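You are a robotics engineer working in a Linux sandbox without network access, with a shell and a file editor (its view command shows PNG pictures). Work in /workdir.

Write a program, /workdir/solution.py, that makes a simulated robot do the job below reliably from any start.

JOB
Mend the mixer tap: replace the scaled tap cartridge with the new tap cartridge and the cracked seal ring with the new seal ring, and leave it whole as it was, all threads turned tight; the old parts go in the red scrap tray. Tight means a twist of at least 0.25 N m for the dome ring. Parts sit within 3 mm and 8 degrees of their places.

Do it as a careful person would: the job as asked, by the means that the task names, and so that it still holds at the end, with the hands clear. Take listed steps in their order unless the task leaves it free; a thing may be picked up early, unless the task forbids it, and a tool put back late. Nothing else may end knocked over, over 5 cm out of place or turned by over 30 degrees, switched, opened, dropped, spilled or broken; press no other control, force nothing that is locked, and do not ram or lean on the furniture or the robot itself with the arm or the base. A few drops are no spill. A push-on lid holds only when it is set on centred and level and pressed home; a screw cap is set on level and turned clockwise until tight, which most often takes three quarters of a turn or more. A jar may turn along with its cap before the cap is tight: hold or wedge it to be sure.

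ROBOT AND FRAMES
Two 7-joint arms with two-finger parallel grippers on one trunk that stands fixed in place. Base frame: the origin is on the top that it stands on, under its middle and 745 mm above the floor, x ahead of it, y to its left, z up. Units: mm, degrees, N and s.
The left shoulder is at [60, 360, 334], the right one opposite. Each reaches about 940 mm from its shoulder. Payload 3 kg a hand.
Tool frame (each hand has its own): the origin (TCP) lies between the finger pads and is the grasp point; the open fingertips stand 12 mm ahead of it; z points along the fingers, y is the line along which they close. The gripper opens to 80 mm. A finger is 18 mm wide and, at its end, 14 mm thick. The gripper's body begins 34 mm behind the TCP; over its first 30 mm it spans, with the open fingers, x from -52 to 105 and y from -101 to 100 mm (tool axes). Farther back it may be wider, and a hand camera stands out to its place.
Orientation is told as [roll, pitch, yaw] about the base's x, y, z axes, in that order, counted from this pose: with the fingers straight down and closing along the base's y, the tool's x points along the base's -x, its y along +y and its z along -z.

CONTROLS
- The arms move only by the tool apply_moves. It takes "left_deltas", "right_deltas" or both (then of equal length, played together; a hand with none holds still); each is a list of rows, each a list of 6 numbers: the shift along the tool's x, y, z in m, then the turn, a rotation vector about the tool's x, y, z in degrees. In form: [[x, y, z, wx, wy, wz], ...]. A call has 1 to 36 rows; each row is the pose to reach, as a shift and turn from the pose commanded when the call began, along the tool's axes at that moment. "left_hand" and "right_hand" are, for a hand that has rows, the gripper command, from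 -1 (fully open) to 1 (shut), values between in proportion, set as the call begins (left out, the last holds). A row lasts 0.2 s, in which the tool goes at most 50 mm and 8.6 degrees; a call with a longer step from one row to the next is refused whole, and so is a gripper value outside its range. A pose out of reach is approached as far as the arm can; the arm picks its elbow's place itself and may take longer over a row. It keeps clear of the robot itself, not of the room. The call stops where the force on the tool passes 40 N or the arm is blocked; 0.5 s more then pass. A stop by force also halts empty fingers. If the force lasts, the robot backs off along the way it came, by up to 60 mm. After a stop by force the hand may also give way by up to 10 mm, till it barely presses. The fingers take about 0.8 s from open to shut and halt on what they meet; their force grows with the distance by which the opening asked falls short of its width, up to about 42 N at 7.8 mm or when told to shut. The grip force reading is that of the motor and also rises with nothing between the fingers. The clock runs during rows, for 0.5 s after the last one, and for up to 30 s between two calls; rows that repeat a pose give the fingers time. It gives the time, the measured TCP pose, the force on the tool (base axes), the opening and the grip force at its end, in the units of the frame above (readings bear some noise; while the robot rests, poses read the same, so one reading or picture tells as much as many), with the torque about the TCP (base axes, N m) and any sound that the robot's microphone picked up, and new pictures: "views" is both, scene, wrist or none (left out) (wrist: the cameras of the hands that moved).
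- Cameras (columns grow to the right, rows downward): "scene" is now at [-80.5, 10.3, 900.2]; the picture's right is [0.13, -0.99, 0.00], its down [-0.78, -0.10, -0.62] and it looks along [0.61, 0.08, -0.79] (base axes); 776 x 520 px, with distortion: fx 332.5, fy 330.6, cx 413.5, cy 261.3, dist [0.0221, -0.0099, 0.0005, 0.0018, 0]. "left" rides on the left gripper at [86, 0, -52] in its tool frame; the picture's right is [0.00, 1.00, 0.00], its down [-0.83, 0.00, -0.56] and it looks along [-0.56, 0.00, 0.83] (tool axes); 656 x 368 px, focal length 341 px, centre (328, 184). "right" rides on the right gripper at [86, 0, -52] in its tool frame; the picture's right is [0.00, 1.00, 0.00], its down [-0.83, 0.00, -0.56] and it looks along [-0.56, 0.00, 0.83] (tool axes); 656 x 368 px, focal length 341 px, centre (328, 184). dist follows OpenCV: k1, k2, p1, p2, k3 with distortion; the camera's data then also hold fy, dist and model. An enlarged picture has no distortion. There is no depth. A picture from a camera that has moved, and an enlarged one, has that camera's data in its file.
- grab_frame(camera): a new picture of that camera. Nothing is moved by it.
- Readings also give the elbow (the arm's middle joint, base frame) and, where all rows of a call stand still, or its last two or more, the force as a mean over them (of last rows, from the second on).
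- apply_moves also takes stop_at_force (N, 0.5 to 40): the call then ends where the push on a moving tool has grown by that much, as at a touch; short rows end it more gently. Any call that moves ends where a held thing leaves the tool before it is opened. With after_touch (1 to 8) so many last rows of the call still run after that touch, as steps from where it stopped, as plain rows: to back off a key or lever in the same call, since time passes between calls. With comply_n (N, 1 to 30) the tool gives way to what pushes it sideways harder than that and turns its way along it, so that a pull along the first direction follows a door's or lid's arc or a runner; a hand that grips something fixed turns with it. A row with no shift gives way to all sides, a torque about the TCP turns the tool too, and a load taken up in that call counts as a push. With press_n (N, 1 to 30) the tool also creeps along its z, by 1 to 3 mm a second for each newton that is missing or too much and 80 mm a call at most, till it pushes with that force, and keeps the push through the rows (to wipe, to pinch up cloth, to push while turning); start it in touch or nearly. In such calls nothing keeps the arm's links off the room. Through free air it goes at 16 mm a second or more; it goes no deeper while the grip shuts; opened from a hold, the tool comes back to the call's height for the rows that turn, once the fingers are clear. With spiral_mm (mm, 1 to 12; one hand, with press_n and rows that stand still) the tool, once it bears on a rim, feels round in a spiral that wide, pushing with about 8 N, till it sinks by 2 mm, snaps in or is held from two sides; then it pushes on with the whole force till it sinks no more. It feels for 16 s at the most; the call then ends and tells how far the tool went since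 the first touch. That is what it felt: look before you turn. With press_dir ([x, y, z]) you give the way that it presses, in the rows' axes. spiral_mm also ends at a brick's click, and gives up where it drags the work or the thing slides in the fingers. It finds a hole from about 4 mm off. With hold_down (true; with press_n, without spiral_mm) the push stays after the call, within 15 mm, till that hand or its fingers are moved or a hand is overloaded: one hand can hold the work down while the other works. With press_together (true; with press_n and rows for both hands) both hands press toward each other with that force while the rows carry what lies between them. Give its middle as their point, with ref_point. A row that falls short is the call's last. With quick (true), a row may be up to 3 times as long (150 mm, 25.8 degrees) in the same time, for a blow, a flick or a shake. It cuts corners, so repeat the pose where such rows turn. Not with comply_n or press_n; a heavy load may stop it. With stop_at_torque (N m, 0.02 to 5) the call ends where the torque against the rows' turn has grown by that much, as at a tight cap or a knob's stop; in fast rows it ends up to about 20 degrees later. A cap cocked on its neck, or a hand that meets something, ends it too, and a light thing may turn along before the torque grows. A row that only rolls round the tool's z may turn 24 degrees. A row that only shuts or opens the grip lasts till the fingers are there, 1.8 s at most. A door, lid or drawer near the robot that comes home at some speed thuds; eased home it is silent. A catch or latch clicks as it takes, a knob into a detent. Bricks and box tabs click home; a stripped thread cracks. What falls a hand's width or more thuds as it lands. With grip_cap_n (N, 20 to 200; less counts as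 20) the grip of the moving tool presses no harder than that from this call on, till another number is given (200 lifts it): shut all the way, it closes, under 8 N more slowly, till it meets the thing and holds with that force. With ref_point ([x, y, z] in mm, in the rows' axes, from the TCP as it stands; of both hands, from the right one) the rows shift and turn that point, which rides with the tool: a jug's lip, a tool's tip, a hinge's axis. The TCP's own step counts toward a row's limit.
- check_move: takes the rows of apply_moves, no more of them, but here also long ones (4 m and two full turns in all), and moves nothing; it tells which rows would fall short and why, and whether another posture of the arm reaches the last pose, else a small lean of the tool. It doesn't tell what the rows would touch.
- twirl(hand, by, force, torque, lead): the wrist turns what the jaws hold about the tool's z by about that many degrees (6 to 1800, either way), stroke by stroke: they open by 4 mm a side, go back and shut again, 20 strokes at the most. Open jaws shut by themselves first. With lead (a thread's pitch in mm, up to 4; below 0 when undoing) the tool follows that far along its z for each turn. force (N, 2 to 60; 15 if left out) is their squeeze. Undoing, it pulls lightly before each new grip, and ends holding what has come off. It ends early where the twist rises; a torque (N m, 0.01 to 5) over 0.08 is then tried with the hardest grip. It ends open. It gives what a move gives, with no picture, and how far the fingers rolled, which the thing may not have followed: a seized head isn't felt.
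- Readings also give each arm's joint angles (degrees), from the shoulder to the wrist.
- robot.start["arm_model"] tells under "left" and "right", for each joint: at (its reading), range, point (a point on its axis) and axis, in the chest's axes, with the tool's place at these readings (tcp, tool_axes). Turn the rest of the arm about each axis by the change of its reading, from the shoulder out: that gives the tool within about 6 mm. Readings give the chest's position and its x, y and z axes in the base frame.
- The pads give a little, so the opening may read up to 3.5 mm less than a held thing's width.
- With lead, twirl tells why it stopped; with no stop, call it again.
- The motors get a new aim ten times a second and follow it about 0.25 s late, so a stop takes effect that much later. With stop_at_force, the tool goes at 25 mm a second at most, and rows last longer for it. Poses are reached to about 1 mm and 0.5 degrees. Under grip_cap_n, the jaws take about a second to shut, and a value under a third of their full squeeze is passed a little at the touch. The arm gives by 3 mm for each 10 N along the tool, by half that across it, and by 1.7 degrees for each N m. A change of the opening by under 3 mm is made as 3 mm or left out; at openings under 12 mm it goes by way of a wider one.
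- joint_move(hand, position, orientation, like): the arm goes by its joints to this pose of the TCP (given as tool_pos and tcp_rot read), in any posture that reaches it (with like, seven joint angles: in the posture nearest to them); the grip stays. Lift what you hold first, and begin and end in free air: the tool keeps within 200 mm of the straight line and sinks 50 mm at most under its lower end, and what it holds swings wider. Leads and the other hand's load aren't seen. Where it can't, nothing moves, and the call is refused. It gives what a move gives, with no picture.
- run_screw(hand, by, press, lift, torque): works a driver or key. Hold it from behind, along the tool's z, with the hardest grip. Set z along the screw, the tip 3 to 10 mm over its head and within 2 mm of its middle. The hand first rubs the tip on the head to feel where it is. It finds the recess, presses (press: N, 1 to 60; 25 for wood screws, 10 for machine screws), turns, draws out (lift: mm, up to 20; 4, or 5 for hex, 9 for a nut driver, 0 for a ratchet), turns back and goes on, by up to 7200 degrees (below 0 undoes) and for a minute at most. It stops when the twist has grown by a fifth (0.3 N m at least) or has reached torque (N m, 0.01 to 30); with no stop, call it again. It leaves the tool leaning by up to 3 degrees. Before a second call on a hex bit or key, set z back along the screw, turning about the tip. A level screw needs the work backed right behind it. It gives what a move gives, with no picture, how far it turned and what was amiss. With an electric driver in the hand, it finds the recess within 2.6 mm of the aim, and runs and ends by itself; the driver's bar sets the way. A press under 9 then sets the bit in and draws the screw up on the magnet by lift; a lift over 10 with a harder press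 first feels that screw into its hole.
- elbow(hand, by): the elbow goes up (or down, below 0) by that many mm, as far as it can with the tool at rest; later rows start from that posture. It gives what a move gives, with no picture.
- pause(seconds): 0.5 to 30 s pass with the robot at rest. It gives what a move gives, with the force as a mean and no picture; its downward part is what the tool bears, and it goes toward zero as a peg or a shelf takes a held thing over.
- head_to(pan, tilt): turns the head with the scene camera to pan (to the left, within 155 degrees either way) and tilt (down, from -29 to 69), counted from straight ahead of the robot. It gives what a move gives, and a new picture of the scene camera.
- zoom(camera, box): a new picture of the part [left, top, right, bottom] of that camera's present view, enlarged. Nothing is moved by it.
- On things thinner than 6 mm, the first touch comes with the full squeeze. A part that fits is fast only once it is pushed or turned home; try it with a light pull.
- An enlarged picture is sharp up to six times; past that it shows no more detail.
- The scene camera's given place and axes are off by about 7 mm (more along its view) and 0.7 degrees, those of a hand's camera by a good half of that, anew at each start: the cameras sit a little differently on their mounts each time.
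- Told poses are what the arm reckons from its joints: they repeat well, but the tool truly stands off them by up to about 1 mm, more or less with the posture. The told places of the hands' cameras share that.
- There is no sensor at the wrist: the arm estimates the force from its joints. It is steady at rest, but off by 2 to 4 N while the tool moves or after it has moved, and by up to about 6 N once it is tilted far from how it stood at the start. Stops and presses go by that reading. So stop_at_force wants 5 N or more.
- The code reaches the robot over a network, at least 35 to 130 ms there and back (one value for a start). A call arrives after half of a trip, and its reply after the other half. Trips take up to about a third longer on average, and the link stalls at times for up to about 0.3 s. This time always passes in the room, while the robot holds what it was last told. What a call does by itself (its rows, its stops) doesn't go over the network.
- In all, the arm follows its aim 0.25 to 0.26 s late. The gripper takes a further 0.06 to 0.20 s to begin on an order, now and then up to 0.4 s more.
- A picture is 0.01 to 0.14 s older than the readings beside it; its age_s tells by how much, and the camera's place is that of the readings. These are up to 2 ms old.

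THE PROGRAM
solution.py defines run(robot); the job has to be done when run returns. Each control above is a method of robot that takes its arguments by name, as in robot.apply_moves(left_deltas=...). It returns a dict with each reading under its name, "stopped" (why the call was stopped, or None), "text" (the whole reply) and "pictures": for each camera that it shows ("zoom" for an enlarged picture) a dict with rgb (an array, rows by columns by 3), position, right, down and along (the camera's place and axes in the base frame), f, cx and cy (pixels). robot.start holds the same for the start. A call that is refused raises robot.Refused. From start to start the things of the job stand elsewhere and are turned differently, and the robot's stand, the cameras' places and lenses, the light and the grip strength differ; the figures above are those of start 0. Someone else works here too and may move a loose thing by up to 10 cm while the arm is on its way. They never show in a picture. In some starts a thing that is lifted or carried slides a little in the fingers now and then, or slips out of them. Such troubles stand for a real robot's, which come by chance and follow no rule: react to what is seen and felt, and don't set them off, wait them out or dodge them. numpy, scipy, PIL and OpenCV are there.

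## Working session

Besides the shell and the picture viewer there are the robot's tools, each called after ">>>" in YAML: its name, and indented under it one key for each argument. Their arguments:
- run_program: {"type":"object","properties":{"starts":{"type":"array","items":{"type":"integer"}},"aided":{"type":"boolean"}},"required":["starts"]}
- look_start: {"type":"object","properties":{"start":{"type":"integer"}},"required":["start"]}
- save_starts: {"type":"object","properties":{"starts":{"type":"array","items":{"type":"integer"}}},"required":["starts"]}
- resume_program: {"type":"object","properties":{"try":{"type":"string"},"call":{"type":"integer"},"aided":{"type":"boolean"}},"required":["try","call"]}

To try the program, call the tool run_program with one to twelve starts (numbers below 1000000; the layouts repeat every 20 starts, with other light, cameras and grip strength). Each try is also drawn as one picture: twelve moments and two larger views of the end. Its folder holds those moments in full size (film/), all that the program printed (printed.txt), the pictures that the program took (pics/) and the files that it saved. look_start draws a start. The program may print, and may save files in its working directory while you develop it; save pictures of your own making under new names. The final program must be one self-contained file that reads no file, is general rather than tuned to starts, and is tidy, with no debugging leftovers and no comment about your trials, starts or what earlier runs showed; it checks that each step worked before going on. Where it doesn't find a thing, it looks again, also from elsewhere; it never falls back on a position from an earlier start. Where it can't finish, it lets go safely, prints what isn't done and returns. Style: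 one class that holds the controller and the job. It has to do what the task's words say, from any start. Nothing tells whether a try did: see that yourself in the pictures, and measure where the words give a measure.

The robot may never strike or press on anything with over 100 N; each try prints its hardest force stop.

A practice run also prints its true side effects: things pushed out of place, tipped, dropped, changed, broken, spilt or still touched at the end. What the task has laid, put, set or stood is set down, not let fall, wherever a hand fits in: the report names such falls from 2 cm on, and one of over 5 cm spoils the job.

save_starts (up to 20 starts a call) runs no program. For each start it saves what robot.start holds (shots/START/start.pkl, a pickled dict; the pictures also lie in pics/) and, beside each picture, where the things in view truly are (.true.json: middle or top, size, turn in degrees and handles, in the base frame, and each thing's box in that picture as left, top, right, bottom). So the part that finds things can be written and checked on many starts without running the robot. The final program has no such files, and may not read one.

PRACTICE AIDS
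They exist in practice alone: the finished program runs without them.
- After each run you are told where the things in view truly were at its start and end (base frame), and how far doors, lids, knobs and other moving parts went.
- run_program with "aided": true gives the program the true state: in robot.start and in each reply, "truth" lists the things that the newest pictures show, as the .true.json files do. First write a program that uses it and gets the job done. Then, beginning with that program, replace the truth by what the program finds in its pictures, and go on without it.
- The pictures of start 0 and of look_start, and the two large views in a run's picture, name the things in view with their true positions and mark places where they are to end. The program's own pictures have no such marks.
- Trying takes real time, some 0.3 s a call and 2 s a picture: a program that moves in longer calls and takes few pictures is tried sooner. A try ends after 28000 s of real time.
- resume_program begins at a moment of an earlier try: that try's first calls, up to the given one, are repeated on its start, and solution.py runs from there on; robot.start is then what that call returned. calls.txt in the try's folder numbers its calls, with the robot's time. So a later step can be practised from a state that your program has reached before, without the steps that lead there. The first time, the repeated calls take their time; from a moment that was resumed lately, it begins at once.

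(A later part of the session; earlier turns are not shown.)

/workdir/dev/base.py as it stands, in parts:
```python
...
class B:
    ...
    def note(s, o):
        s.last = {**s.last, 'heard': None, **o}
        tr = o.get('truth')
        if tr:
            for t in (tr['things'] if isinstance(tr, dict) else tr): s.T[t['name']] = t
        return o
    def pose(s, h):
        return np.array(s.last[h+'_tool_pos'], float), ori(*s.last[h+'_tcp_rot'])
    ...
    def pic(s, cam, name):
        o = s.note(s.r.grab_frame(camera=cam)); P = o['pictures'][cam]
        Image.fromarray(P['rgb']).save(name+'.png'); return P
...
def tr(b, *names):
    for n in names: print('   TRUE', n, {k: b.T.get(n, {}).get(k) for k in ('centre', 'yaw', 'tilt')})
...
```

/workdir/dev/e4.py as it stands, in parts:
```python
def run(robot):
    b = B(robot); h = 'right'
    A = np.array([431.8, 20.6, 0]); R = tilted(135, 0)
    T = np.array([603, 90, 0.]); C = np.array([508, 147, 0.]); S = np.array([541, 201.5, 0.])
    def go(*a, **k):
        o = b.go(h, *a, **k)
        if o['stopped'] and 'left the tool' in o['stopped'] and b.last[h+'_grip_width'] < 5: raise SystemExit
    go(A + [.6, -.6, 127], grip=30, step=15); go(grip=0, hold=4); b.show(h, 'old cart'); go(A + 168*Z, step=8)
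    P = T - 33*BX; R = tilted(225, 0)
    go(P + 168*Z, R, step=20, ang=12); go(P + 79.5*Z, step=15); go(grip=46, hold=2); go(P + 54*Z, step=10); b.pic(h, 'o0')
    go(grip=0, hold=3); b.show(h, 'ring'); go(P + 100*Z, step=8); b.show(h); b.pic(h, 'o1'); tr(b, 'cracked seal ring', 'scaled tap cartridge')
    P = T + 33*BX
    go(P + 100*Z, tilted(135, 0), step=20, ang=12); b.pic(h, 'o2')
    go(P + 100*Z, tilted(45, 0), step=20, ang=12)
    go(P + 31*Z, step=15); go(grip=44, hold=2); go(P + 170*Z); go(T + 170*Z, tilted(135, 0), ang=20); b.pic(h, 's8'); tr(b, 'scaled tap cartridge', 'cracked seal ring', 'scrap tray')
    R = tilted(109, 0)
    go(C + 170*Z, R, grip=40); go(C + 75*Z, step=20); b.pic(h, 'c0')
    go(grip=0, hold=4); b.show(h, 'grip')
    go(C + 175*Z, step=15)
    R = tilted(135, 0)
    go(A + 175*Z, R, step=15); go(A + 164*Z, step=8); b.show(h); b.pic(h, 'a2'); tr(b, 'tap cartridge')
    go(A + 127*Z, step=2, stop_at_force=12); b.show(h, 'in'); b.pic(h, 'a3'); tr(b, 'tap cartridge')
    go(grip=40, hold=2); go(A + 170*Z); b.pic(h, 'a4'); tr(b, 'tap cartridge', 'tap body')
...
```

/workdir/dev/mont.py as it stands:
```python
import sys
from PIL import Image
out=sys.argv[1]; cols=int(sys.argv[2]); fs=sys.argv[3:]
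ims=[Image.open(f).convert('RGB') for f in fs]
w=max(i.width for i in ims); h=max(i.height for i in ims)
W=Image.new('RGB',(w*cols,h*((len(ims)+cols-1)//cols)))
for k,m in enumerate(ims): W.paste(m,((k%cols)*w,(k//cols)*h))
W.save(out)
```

View /workdir/v.png

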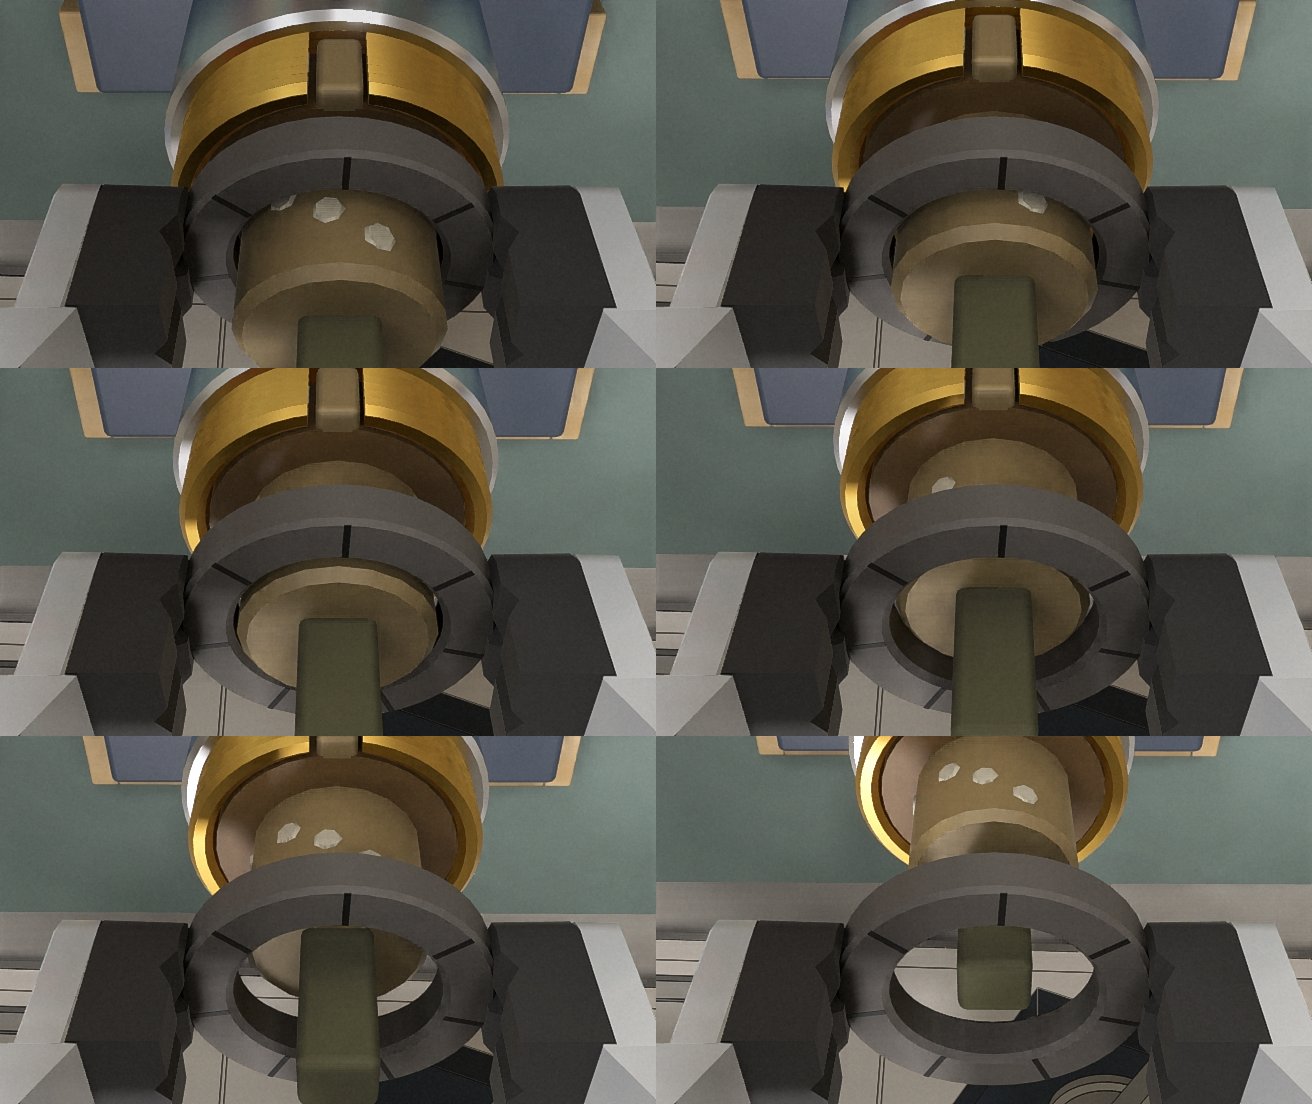

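```bash
cd /workdir && sed -i 's/go(A + \[.6, -.6, 127\], grip=30, step=15)/go(A + [.6, -.6, 127], step=15)/' dev/e4.py && cat dev/base.py dev/e4.py > solution.py
```

```text
(no output)
```

>>> resume_program:
  try: "009_start2"
  call: 68
  aided: true

```text
start 2: the program crashed; ended at 113 s after 4 calls; force stops 0; side effects: mixer old cartridge is still touched; picture: runs/014_start2/film.png
truly, at the start (base frame, mm): tap cartridge middle [508.0, 147.0, 46.0], turned 19.0 degrees; seal ring middle [541.0, 202.0, 23.0], turned 45.0 degrees; dome ring middle [431.0, 21.0, 98.0], turned 45.0 degrees; tap lever middle [454.0, -2.0, 131.0], turned 45.0 degrees; red scrap tray top [603.0, 90.0, 16.0], turned 45.0 degrees; tap body middle [450.0, 2.0, 54.0], turned 45.0 degrees; mixer tap board middle [442.0, 11.0, 11.0], turned 45.0 degrees; scrap tray middle [603.0, 90.0, 25.0], turned 45.0 degrees; blue pyjama top middle [350.0, 582.0, 39.0], its own corners (two of the hem, then the upper outer ends) [[538.0, 566.0, 2.0], [334.0, 769.0, 2.0], [316.0, 647.0, 47.0], [410.0, 546.0, 47.0]], the middle of its top edge [420.0, 654.0, 47.0], 43% lying open
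truly, at the end (base frame, mm): tap cartridge middle [508.0, 147.0, 46.0], turned 19.0 degrees; seal ring middle [541.0, 201.0, 23.0], turned 45.0 degrees; dome ring middle [407.0, -118.0, 24.0], turned 40.0 degrees; tap lever middle [329.0, -83.0, 28.0], turned -45.0 degrees; scaled tap cartridge middle [432.0, 20.0, 140.0], turned 45.0 degrees; cracked seal ring middle [431.0, 21.0, 141.0], turned 46.0 degrees; red scrap tray top [603.0, 90.0, 16.0], turned 45.0 degrees; tap body middle [450.0, 2.0, 54.0], turned 45.0 degrees; mixer tap board middle [442.0, 10.0, 11.0], turned 45.0 degrees; scrap tray middle [603.0, 90.0, 25.0], turned 45.0 degrees; mixer tap leaflet middle [248.0, 187.0, 133.0], turned 43.0 degrees; blue pyjama top middle [350.0, 582.0, 39.0], its own corners (two of the hem, then the upper outer ends) [[538.0, 566.0, 2.0], [334.0, 769.0, 2.0], [316.0, 647.0, 47.0], [410.0, 546.0, 47.0]], the middle of its top edge [420.0, 654.0, 47.0], 43% lying open
old cart t 110.8 p [432.4, 19.5, 126.3] yaw 135.0 F [-0.3, 0.5, -1.4] w 8.3 g 48.7 
Traceback (most recent call last):
  File "solution.py", line 78, in run
    go(P + 168*Z, R, step=20, ang=12); go(P + 79.5*Z, step=15); go(grip=46, hold=2); go(P + 54*Z, step=10); b.pic(h, 'o0')
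    ~~^^^^^^^^^^^^^^^^^^^^^^^^^^^^^^^
  File "solution.py", line 74, in go
    o = b.go(h, *a, **k)
  File "solution.py", line 36, in go
    o = s.note(s.r.apply_moves(**a, **kw))
               ~~~~~~~~~~~~~~~^^^^^^^^^^^
Refused: row 1 steps farther than a row can; nothing moved
```

```bash
cd /workdir; cd runs/014*; head -8 printed.txt; tail -1 calls.txt; rm /workdir/v.png; python3 ../../dev/mont.py /workdir/v.png 2 o1.png s8.png a2.png a3.png a5.png a7.png
```

```text
old cart t 110.8 p [432.4, 19.5, 126.3] yaw 135.0 F [-0.3, 0.5, -1.4] w 8.3 g 48.7 
Traceback (most recent call last):
  File "solution.py", line 78, in run
    go(P + 168*Z, R, step=20, ang=12); go(P + 79.5*Z, step=15); go(grip=46, hold=2); go(P + 54*Z, step=10); b.pic(h, 'o0')
71 112.6 s apply_movesTraceback (most recent call last):
  File "/workdir/runs/014_start2/../../dev/mont.py", line 4, in <module>
    ims=[Image.open(f).convert('RGB') for f in fs]
         ~~~~~~~~~~^^^
    fp = builtins.open(filename, "rb")
FileNotFoundError: [Errno 2] No such file or directory: 'o1.png'
```

View /workdir/v.png

```text
The path /workdir/v.png does not exist. Please provide a valid path.
```

```bash
cd /workdir && sed -i 's/, ang=12//g; s/, ang=20//' dev/e4.py && cat dev/base.py dev/e4.py > solution.py
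```

```text
(no output)
```

>>> resume_program:
  try: "009_start2"
  call: 68
  aided: true

```text
start 2: the program ran to its end; ended at 181 s after 48 calls; force stops 0; side effects: none; picture: runs/015_start2/film.png
truly, at the start (base frame, mm): tap cartridge middle [508.0, 147.0, 46.0], turned 19.0 degrees; seal ring middle [541.0, 202.0, 23.0], turned 45.0 degrees; dome ring middle [431.0, 21.0, 98.0], turned 45.0 degrees; tap lever middle [454.0, -2.0, 131.0], turned 45.0 degrees; red scrap tray top [603.0, 90.0, 16.0], turned 45.0 degrees; tap body middle [450.0, 2.0, 54.0], turned 45.0 degrees; mixer tap board middle [442.0, 11.0, 11.0], turned 45.0 degrees; scrap tray middle [603.0, 90.0, 25.0], turned 45.0 degrees; blue pyjama top middle [350.0, 582.0, 39.0], its own corners (two of the hem, then the upper outer ends) [[538.0, 566.0, 2.0], [334.0, 769.0, 2.0], [316.0, 647.0, 47.0], [410.0, 546.0, 47.0]], the middle of its top edge [420.0, 654.0, 47.0], 43% lying open
truly, at the end (base frame, mm): tap cartridge middle [431.0, 18.0, 98.0], turned 43.0 degrees; seal ring middle [544.0, 203.0, 24.0], turned 44.0 degrees; dome ring middle [406.0, -119.0, 24.0], turned 41.0 degrees; tap lever middle [328.0, -85.0, 28.0], turned -45.0 degrees; scaled tap cartridge middle [579.0, 64.0, 50.0], turned 135.0 degrees; cracked seal ring middle [627.0, 112.0, 19.0], turned -45.0 degrees; red scrap tray top [602.0, 89.0, 16.0], turned 45.0 degrees; tap body middle [449.0, 1.0, 54.0], turned 45.0 degrees; mixer tap board middle [441.0, 9.0, 11.0], turned 45.0 degrees; scrap tray middle [602.0, 89.0, 25.0], turned 45.0 degrees; mixer tap leaflet middle [248.0, 187.0, 133.0], turned 43.0 degrees; blue pyjama top middle [350.0, 582.0, 39.0], its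 own corners (two of the hem, then the upper outer ends) [[538.0, 566.0, 2.0], [334.0, 769.0, 2.0], [316.0, 647.0, 47.0], [410.0, 546.0, 47.0]], the middle of its top edge [420.0, 654.0, 47.0], 43% lying open
old cart t 110.8 p [432.4, 19.5, 126.3] yaw 135.0 F [-0.3, 0.5, -1.4] w 8.3 g 48.7 
ring t 122.3 p [579.7, 66.3, 53.7] yaw -135.3 F [1.2, 0.0, 2.3] w 35.7 g 48.6 
   STOP 123.9 stopped in row 6 (right hand): the held thing left the tool; the commanded pose is now the
 t 123.9 p [580.0, 66.3, 99.1] yaw -135.2 F [-0.5, -0.4, -2.2] w 19.2 g 13.1 
   TRUE cracked seal ring {'centre': [579.0, 64.0, 92.0], 'yaw': 135.0, 'tilt': 0}
   TRUE scaled tap cartridge {'centre': [580.0, 65.0, 50.0], 'yaw': 135.0, 'tilt': 0}
   TRUE scaled tap cartridge {'centre': [580.0, 65.0, 50.0], 'yaw': 135.0, 'tilt': 0}
   TRUE cracked seal ring {'centre': [629.0, 113.0, 19.0], 'yaw': -45.0, 'tilt': 0}
   TRUE scrap tray {'centre': [603.0, 90.0, 25.0], 'yaw': 45.0, 'tilt': 0}
grip t 144.0 p [508.4, 146.7, 74.6] yaw 109.2 F [-0.2, -0.4, 0.1] w 8.3 g 49.5 
 t 149.7 p [431.8, 20.7, 164.0] yaw 135.0 F [1.7, -1.5, -1.9] w 8.3 g 49.2 
   TRUE tap cartridge {'centre': [431.0, 21.0, 135.0], 'yaw': 45.0, 'tilt': 0}
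in t 154.4 p [432.1, 20.4, 127.2] yaw 135.0 F [1.9, -4.2, 0.6] w 8.3 g 49.4 
   TRUE tap cartridge {'centre': [432.0, 20.0, 98.0], 'yaw': 45.0, 'tilt': 0}
   TRUE tap cartridge {'centre': [432.0, 20.0, 98.0], 'yaw': 45.0, 'tilt': 0}
   TRUE tap body {'centre': [450.0, 2.0, 54.0], 'yaw': 45.0, 'tilt': 0}
 t 161.8 p [541.3, 201.0, 26.6] yaw 179.9 F [-0.2, 1.3, 1.2] w 50.2 g 0.0 
grip t 163.6 p [541.0, 202.2, 26.5] yaw 179.6 F [0.1, 2.6, -0.2] w 33.1 g 35.9 
 t 165.3 p [540.8, 201.5, 50.0] yaw -180.0 F [1.8, 0.4, 0.3] w 34.7 g 0.0 
 t 168.7 p [540.5, 201.5, 155.4] yaw -180.0 F [0.1, -0.5, -1.6] w 31.7 g 0.1 
   TRUE seal ring {'centre': [544.0, 203.0, 24.0], 'yaw': 44.0, 'tilt': 9}
 t 174.1 p [431.4, 20.3, 127.7] yaw 135.1 F [1.2, 0.3, 0.2] w 31.7 g 0.1 
   TRUE seal ring {'centre': [544.0, 203.0, 24.0], 'yaw': 44.0, 'tilt': 9}
seal on t 177.0 p [431.8, 20.3, 108.8] yaw 135.1 F [-0.5, 0.2, -1.4] w 31.7 g 0.0 
   TRUE seal ring {'centre': [544.0, 203.0, 24.0], 'yaw': 44.0, 'tilt': 9}
   TRUE seal ring {'centre': [544.0, 203.0, 24.0], 'yaw': 44.0, 'tilt': 9}
```

```bash
cd /workdir; cd runs/015*; head -8 printed.txt; tail -1 calls.txt; python3 ../../dev/mont.py /workdir/v.png 2 o1.png s8.png a2.png a3.png a5.png a7.png
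```

```text
old cart t 110.8 p [432.4, 19.5, 126.3] yaw 135.0 F [-0.3, 0.5, -1.4] w 8.3 g 48.7 
ring t 122.3 p [579.7, 66.3, 53.7] yaw -135.3 F [1.2, 0.0, 2.3] w 35.7 g 48.6 
   STOP 123.9 stopped in row 6 (right hand): the held thing left the tool; the commanded pose is now the
 t 123.9 p [580.0, 66.3, 99.1] yaw -135.2 F [-0.5, -0.4, -2.2] w 19.2 g 13.1 
   TRUE cracked seal ring {'centre': [579.0, 64.0, 92.0], 'yaw': 135.0, 'tilt': 0}
   TRUE scaled tap cartridge {'centre': [580.0, 65.0, 50.0], 'yaw': 135.0, 'tilt': 0}
   TRUE scaled tap cartridge {'centre': [580.0, 65.0, 50.0], 'yaw': 135.0, 'tilt': 0}
   TRUE cracked seal ring {'centre': [629.0, 113.0, 19.0], 'yaw': -45.0, 'tilt': 0}
116 181.2 s apply_moves
```

View /workdir/v.png

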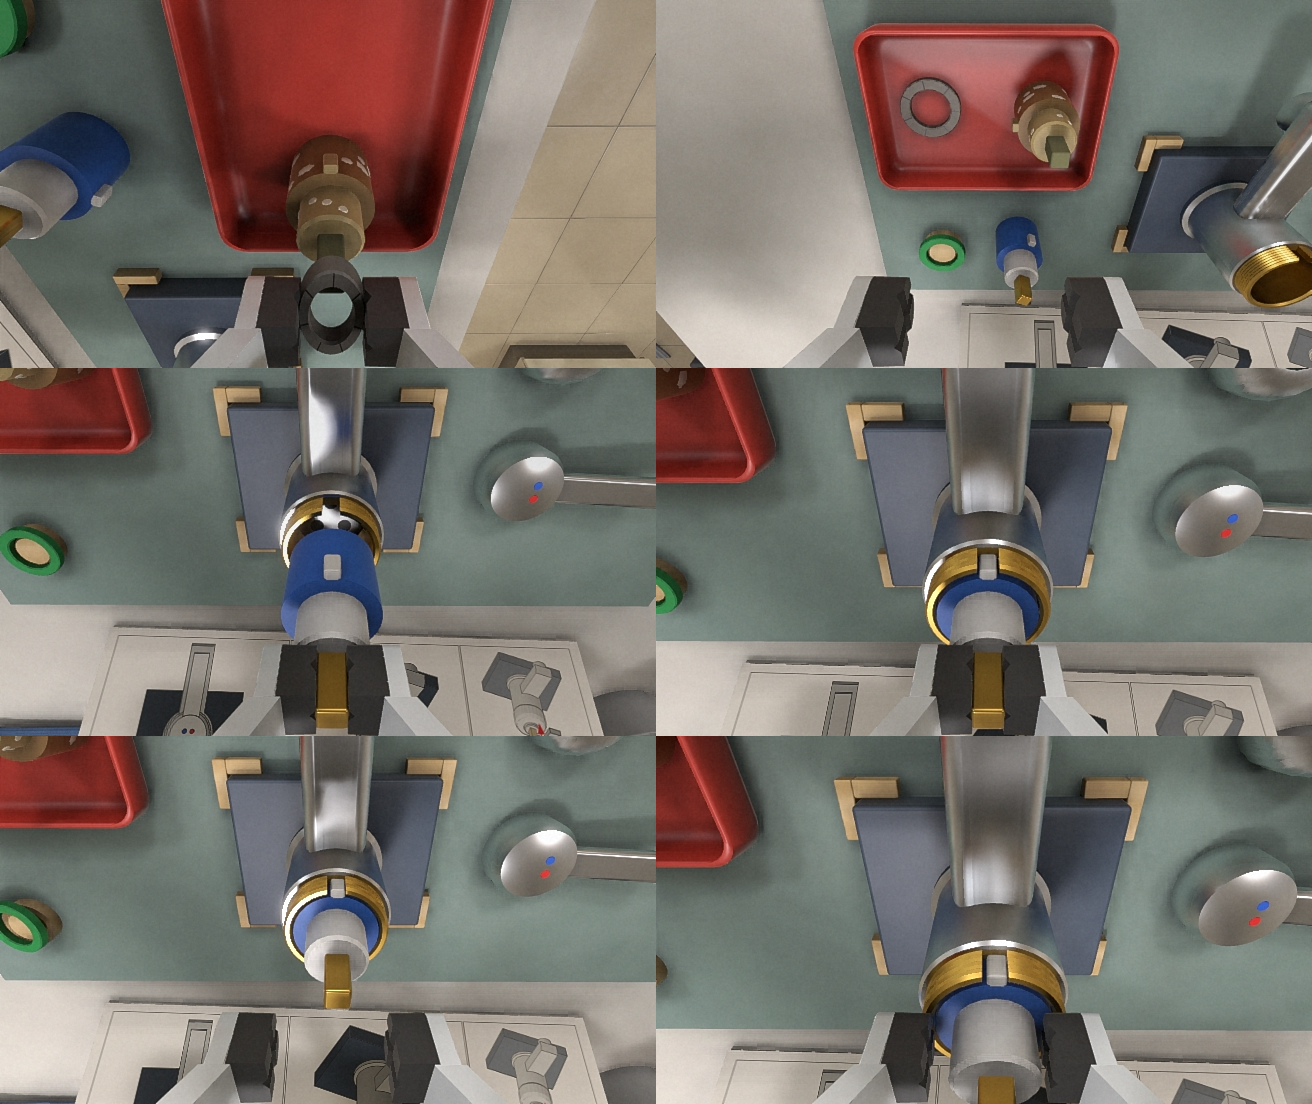

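```bash
cd /workdir && grep -n . runs/015_start2/calls.txt | sed -n '98,104p'; cat > dev/e5.py <<'EOF'
def run(robot):
    b = B(robot); h = 'right'
    S = np.array([541, 201.5, 0.])
    go = lambda *a, **k: b.go(h, *a, **k)
    def wg(tag):
        print(tag, b.last['clock'], 'z', b.pose(h)[0][2], 'w', b.last[h+'_grip_width'], 'g', b.last[h+'_grip_force'])
    for z, w in ((31, 35.2), (31, 33), (27, 34), (31, 31), (27, 35.8), (27, 33)):
        go(S + z*Z); go(grip=w); wg(f'== z {z} cmd {w}')
        for k in range(2): b.note(robot.pause(seconds=0.5)); wg('   ')
        go(S + (z+12)*Z, step=3); wg('  up'); b.pic(h, f'a{z}_{w}'); tr(b, 'seal ring')
        go(S + (z+3)*Z, step=3); go(grip=48, hold=1)
EOF
cat dev/base.py dev/e5.py > solution.py
```

```text
98:98 156.3 s apply_moves
99:99 157.3 s apply_moves
100:100 157.4 s grab_frame
101:101 159.4 s apply_moves
102:102 161.8 s apply_moves
103:103 163.6 s apply_moves
104:104 165.3 s apply_moves
```

```bash
cd /workdir && ls -la . dev runs | head -100 && cat dev/base.py && cat dev/e5.py
```

```text
.:
total 6912
drwxr-xr-x  7 agent agent    4096 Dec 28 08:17 .
drwxr-xr-x 22 root  root     4096 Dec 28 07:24 ..
drwxr-xr-x  2 agent agent    4096 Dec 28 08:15 dev
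-rw-r--r--  1 agent agent 3339245 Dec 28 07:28 m_scene.png
drwxr-xr-x  2 agent agent    4096 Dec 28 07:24 pics
drwxr-xr-x 17 agent agent    4096 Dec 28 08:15 runs
drwxr-xr-x 22 agent agent    4096 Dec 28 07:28 shots
-rw-r--r--  1 agent agent    4367 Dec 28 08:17 solution.py
drwxr-xr-x  3 agent agent    4096 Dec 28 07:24 start0
-rw-r--r--  1 agent agent 1894065 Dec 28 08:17 v.png
-rw-r--r--  1 agent agent 1801264 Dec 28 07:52 v2.png

dev:
total 36
drwxr-xr-x 2 agent agent 4096 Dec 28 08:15 .
drwxr-xr-x 7 agent agent 4096 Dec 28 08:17 ..
-rw-r--r-- 1 agent agent 3758 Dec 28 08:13 base.py
-rw-r--r-- 1 agent agent 1089 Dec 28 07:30 e1.py
-rw-r--r-- 1 agent agent 1081 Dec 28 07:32 e2.py
-rw-r--r-- 1 agent agent 1031 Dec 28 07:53 e3.py
-rw-r--r-- 1 agent agent 2096 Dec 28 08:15 e4.py
-rw-r--r-- 1 agent agent  609 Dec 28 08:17 e5.py
-rw-r--r-- 1 agent agent  325 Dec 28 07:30 mont.py

runs:
total 68
drwxr-xr-x 17 agent agent 4096 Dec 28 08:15 .
drwxr-xr-x  7 agent agent 4096 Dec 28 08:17 ..
drwxr-xr-x  4 agent agent 4096 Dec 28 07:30 002_start0
drwxr-xr-x  4 agent agent 4096 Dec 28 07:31 003_start0
drwxr-xr-x  4 agent agent 4096 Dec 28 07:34 004_start0
drwxr-xr-x  4 agent agent 4096 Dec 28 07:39 005_start0
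drwxr-xr-x  4 agent agent 4096 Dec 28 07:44 006_start0
drwxr-xr-x  4 agent agent 4096 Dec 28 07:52 007_start0
drwxr-xr-x  4 agent agent 4096 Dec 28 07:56 008_start0
drwxr-xr-x  4 agent agent 4096 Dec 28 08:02 009_start2
drwxr-xr-x  4 agent agent 4096 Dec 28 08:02 009_start4
drwxr-xr-x  3 agent agent 4096 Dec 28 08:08 010_start2
drwxr-xr-x  4 agent agent 4096 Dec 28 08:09 011_start2
drwxr-xr-x  4 agent agent 4096 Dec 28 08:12 012_start2
drwxr-xr-x  3 agent agent 4096 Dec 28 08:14 013_start2
drwxr-xr-x  3 agent agent 4096 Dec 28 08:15 014_start2
drwxr-xr-x  4 agent agent 4096 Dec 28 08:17 015_start2
import numpy as np, cv2
from scipy.spatial.transform import Rotation as Rot
from PIL import Image
R0 = np.diag([-1.0, 1.0, -1.0])
def ori(roll, pitch, yaw):
    return Rot.from_euler('xyz', [roll, pitch, yaw], degrees=True).as_matrix() @ R0
def rpy(R):
    return Rot.from_matrix(R @ R0).as_euler('xyz', degrees=True)
CAM_P = np.array([86., 0, -52]); CAM_A = np.array([-0.5605, 0, 0.8282])
class B:
    def __init__(s, robot):
        s.r = robot; s.last = robot.start; s.T = {}
        if "left_tool_pos" not in s.last: s.last = {**s.last, **robot.pause(seconds=0.5)}
        s.cmd = {h: (np.array(s.last[h+'_tool_pos'], float), ori(*s.last[h+'_tcp_rot'])) for h in ('left', 'right')}
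        s.note(robot.start)
    def note(s, o):
        s.last = {**s.last, 'heard': None, **o}
        tr = o.get('truth')
        if tr:
            for t in (tr['things'] if isinstance(tr, dict) else tr): s.T[t['name']] = t
        return o
    def pose(s, h):
        return np.array(s.last[h+'_tool_pos'], float), ori(*s.last[h+'_tcp_rot'])
    def show(s, h, tag=''):
        o = s.last
        print(tag, 't', o['clock'], 'p', o[h+'_tool_pos'], 'yaw', o[h+'_tcp_rot'][2], 'F', o[h+'_wrist_force'], 'w', o[h+'_grip_width'], 'g', o[h+'_grip_force'], o.get('heard') or '')
    def go(s, h, p=None, R=None, grip=None, step=40., ang=8., hold=0, **kw):
        p0, Ra = s.cmd[h]
        p = p0 if p is None else np.array(p, float); R = Ra if R is None else R
        d = Ra.T @ (p - p0); w = Rot.from_matrix(Ra.T @ R).as_rotvec(degrees=True)
        n = int(max(1, np.ceil(np.linalg.norm(d)/step), np.ceil(np.linalg.norm(w)/ang)))
        rows = [list(np.r_[d*k/n/1000, w*k/n]) for k in range(1, n+1)]
        rows += [rows[-1]]*hold
        a = {h+'_deltas': [[float(v) for v in r] for r in rows]}
        if grip is not None: a[h+'_hand'] = float(1 - grip/40.)
        o = s.note(s.r.apply_moves(**a, **kw))
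        if o['stopped']: print('   STOP', o['clock'], o['stopped'][:90])
        if o['stopped'] or any(k in kw for k in ('press_n', 'comply_n')): s.cmd[h] = s.pose(h)
        else: s.cmd[h] = (p, R)
        return o
    def sync(s, h): s.cmd[h] = s.pose(h)
    def look_at(s, h, target, dist, R):
        p = np.array(target, float) - R @ (CAM_P + CAM_A*dist)
        return s.go(h, p, R)
    def pic(s, cam, name):
        o = s.note(s.r.grab_frame(camera=cam)); P = o['pictures'][cam]
        Image.fromarray(P['rgb']).save(name+'.png'); return P
    def zoom(s, cam, box, name):
        o = s.note(s.r.zoom(camera=cam, box=[int(b) for b in box])); P = o['pictures']['zoom']
        Image.fromarray(P['rgb']).save(name+'.png'); return P
    def zoom_at(s, h, X, half, name):
        p, R = s.pose(h); c = p + R @ CAM_P; a = R @ CAM_A; r = R[:, 1]; d = np.cross(a, r)
        v = np.array(X, float) - c; z = v @ a; u = 328 + 341*(v@r)/z; w = 184 + 341*(v@d)/z; k = 341*half/z
        return s.zoom(h, [max(0,u-k), max(0,w-k), min(656,u+k), min(368,w+k)], name)
def tilted(yaw, tilt):
    "tool heading yaw; the fingers lean forward (away from the camera side) by tilt"
    return Rot.from_euler('z', yaw, degrees=True).as_matrix() @ ori(0, -tilt, 0)
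def settle(b, h, p, R, tol=0.25, n=3):
    for k in range(n):
        q, Q = b.pose(h)
        e = np.array(p) - q; w = Rot.from_matrix(R @ Q.T)
        if np.linalg.norm(e) < tol and np.degrees(w.magnitude()) < 0.2: break
        c, C = b.cmd[h]
        b.go(h, c + e, w.as_matrix() @ C, hold=1)
        print('   settle', np.round(e, 2), '->', np.round(np.array(p) - b.pose(h)[0], 2))
def tr(b, *names):
    for n in names: print('   TRUE', n, {k: b.T.get(n, {}).get(k) for k in ('centre', 'yaw', 'tilt')})
BX = np.array([1, 1, 0])/np.sqrt(2); BY = np.array([-1, 1, 0])/np.sqrt(2); Z = np.array([0, 0, 1.])
def run(robot):
    b = B(robot); h = 'right'
    S = np.array([541, 201.5, 0.])
    go = lambda *a, **k: b.go(h, *a, **k)
    def wg(tag):
        print(tag, b.last['clock'], 'z', b.pose(h)[0][2], 'w', b.last[h+'_grip_width'], 'g', b.last[h+'_grip_force'])
    for z, w in ((31, 35.2), (31, 33), (27, 34), (31, 31), (27, 35.8), (27, 33)):
        go(S + z*Z); go(grip=w); wg(f'== z {z} cmd {w}')
        for k in range(2): b.note(robot.pause(seconds=0.5)); wg('   ')
        go(S + (z+12)*Z, step=3); wg('  up'); b.pic(h, f'a{z}_{w}'); tr(b, 'seal ring')
        go(S + (z+3)*Z, step=3); go(grip=48, hold=1)
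```

View /workdir/start0/pics/000_scene.png

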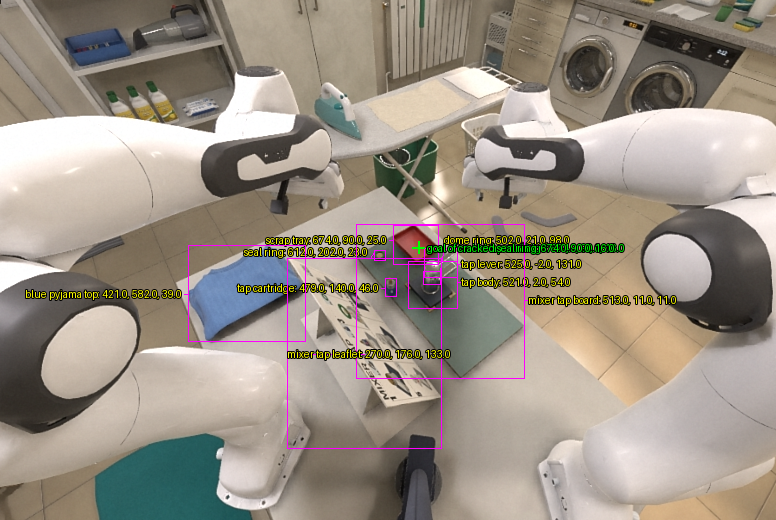

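>>> resume_program:
  try: "015_start2"
  call: 102
  aided: true

```text
start 2: the program ran to its end; ended at 212 s after 48 calls; force stops 0; side effects: none; picture: runs/016_start2/film.png
truly, at the start (base frame, mm): tap cartridge middle [508.0, 147.0, 46.0], turned 19.0 degrees; seal ring middle [541.0, 202.0, 23.0], turned 45.0 degrees; dome ring middle [431.0, 21.0, 98.0], turned 45.0 degrees; tap lever middle [454.0, -2.0, 131.0], turned 45.0 degrees; red scrap tray top [603.0, 90.0, 16.0], turned 45.0 degrees; tap body middle [450.0, 2.0, 54.0], turned 45.0 degrees; mixer tap board middle [442.0, 11.0, 11.0], turned 45.0 degrees; scrap tray middle [603.0, 90.0, 25.0], turned 45.0 degrees; blue pyjama top middle [350.0, 582.0, 39.0], its own corners (two of the hem, then the upper outer ends) [[538.0, 566.0, 2.0], [334.0, 769.0, 2.0], [316.0, 647.0, 47.0], [410.0, 546.0, 47.0]], the middle of its top edge [420.0, 654.0, 47.0], 43% lying open
truly, at the end (base frame, mm): tap cartridge middle [432.0, 20.0, 98.0], turned 44.0 degrees; seal ring middle [542.0, 201.0, 23.0], turned 60.0 degrees; dome ring middle [407.0, -118.0, 24.0], turned 40.0 degrees; tap lever middle [329.0, -83.0, 28.0], turned -45.0 degrees; scrap tray middle [603.0, 89.0, 25.0], turned 45.0 degrees; tap body middle [450.0, 2.0, 54.0], turned 45.0 degrees; mixer tap board middle [442.0, 10.0, 11.0], turned 45.0 degrees; mixer tap leaflet middle [248.0, 187.0, 133.0], turned 43.0 degrees; blue pyjama top middle [350.0, 582.0, 39.0], its own corners (two of the hem, then the upper outer ends) [[538.0, 566.0, 2.0], [334.0, 769.0, 2.0], [316.0, 647.0, 47.0], [410.0, 546.0, 47.0]], the middle of its top edge [420.0, 654.0, 47.0], 43% lying open
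== z 31 cmd 35.2 163.6 z 30.9 w 35.5 g 1.4
    164.7 z 30.9 w 35.5 g 1.9
    165.8 z 30.9 w 35.5 g 1.7
  up 167.2 z 42.7 w 35.4 g 0.4
   TRUE seal ring {'centre': [541.0, 201.0, 33.0], 'yaw': 45.0, 'tilt': 0}
== z 31 cmd 33 172.3 z 31.2 w 34.2 g 14.3
    173.5 z 31.2 w 34.2 g 14.2
    174.6 z 31.2 w 34.2 g 14.2
   STOP 175.8 stopped in row 4 (right hand): the held thing left the tool; the commanded pose is now the
  up 175.8 z 41.3 w 31.8 g 1.7
   TRUE seal ring {'centre': [542.0, 201.0, 32.0], 'yaw': 46.0, 'tilt': 4}
== z 27 cmd 34 180.6 z 26.9 w 34.7 g 4.9
    181.8 z 26.9 w 34.7 g 4.8
    182.9 z 26.9 w 34.7 g 5.3
   STOP 183.9 stopped in row 4 (right hand): the held thing left the tool; the commanded pose is now the
  up 183.9 z 35.7 w 33.9 g 1.0
   TRUE seal ring {'centre': [542.0, 200.0, 29.0], 'yaw': 45.0, 'tilt': 2}
== z 31 cmd 31 189.4 z 31.4 w 32.0 g 5.8
    190.6 z 31.3 w 32.0 g 5.9
    191.7 z 31.3 w 32.0 g 5.8
   STOP 192.9 stopped in row 4 (right hand): the held thing left the tool; the commanded pose is now the
  up 192.9 z 41.7 w 22.7 g 7.5
   TRUE seal ring {'centre': [539.0, 200.0, 26.0], 'yaw': 60.0, 'tilt': 1}
== z 27 cmd 35.8 197.8 z 26.7 w 36.2 g 1.6
    199.0 z 26.8 w 36.2 g 1.5
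    200.1 z 26.5 w 35.5 g 0.0
  up 201.5 z 38.8 w 35.8 g 1.4
   TRUE seal ring {'centre': [540.0, 201.0, 33.0], 'yaw': 60.0, 'tilt': 1}
== z 27 cmd 33 206.1 z 27.1 w 34.1 g 7.0
    207.2 z 27.0 w 34.1 g 6.6
    208.3 z 26.9 w 34.1 g 6.3
   STOP 209.5 stopped in row 4 (right hand): the held thing left the tool; the commanded pose is now the
  up 209.5 z 37.6 w 33.0 g 0.3
   TRUE seal ring {'centre': [541.0, 200.0, 31.0], 'yaw': 60.0, 'tilt': 1}
```

```bash
cd /workdir && cat dev/e4.py; tail -20 runs/015_start2/calls.txt | cut -c1-200
```

```text
def run(robot):
    b = B(robot); h = 'right'
    A = np.array([431.8, 20.6, 0]); R = tilted(135, 0)
    T = np.array([603, 90, 0.]); C = np.array([508, 147, 0.]); S = np.array([541, 201.5, 0.])
    def go(*a, **k):
        o = b.go(h, *a, **k)
        if o['stopped'] and 'left the tool' in o['stopped'] and b.last[h+'_grip_width'] < 5: raise SystemExit
    go(A + [.6, -.6, 127], step=15); go(grip=0, hold=4); b.show(h, 'old cart'); go(A + 168*Z, step=8)
    P = T - 33*BX; R = tilted(225, 0)
    go(P + 168*Z, R, step=20); go(P + 79.5*Z, step=15); go(grip=46, hold=2); go(P + 54*Z, step=10); b.pic(h, 'o0')
    go(grip=0, hold=3); b.show(h, 'ring'); go(P + 100*Z, step=8); b.show(h); b.pic(h, 'o1'); tr(b, 'cracked seal ring', 'scaled tap cartridge')
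    P = T + 33*BX
    go(P + 100*Z, tilted(135, 0), step=20); b.pic(h, 'o2')
    go(P + 100*Z, tilted(45, 0), step=20)
    go(P + 31*Z, step=15); go(grip=44, hold=2); go(P + 170*Z); go(T + 170*Z, tilted(135, 0)); b.pic(h, 's8'); tr(b, 'scaled tap cartridge', 'cracked seal ring', 'scrap tray')
    R = tilted(109, 0)
    go(C + 170*Z, R, grip=40); go(C + 75*Z, step=20); b.pic(h, 'c0')
    go(grip=0, hold=4); b.show(h, 'grip')
    go(C + 175*Z, step=15)
    R = tilted(135, 0)
    go(A + 175*Z, R, step=15); go(A + 164*Z, step=8); b.show(h); b.pic(h, 'a2'); tr(b, 'tap cartridge')
    go(A + 127*Z, step=2, stop_at_force=12); b.show(h, 'in'); b.pic(h, 'a3'); tr(b, 'tap cartridge')
    go(grip=40, hold=2); go(A + 170*Z); b.pic(h, 'a4'); tr(b, 'tap cartridge', 'tap body')
    R = tilted(180, 0)
    go(S + 170*Z, R, grip=50); go(S + 26*Z, step=20); b.show(h)
    go(grip=35.2, hold=4); b.show(h, 'grip')
    go(S + 50*Z, step=8); b.show(h); go(grip=32, hold=1)
    go(S + 155*Z, step=12); b.show(h); go(A + 155*Z, tilted(135, 0), step=15); b.pic(h, 'a5'); tr(b, 'seal ring')
    go(A + 128*Z, step=8); b.show(h); b.pic(h, 'a6'); tr(b, 'seal ring')
    go(A + 109*Z, step=2, stop_at_force=12); b.show(h, 'seal on'); b.pic(h, 'a7'); tr(b, 'seal ring')
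    go(grip=50, hold=2); go(A + 170*Z); b.pic(h, 'a8'); tr(b, 'seal ring'); go(A + 175*Z)
97 154.5 s grab_frame
98 156.3 s apply_moves
99 157.3 s apply_moves
100 157.4 s grab_frame
101 159.4 s apply_moves
102 161.8 s apply_moves
103 163.6 s apply_moves
104 165.3 s apply_moves
105 166.3 s apply_moves
106 168.7 s apply_moves
107 172.4 s apply_moves
108 172.5 s grab_frame
109 174.1 s apply_moves
110 174.2 s grab_frame
111 177.0 s apply_moves
112 177.3 s grab_frame
113 179.1 s apply_moves
114 180.1 s apply_moves
115 180.2 s grab_frame
116 181.2 s apply_moves
```

```bash
cd /workdir && ls runs/016_start2 && python dev/mont.py v.png 2 runs/016_start2/a31_35.2.png runs/016_start2/a31_33.png runs/016_start2/a27_34.png runs/016_start2/a31_31.png runs/016_start2/a27_35.8.png runs/016_start2/a27_33.png
```

```text
a27_33.png
a27_34.png
a27_35.8.png
a31_31.png
a31_33.png
a31_35.2.png
calls.txt
film
film.png
pics
printed.txt
solution.py
```

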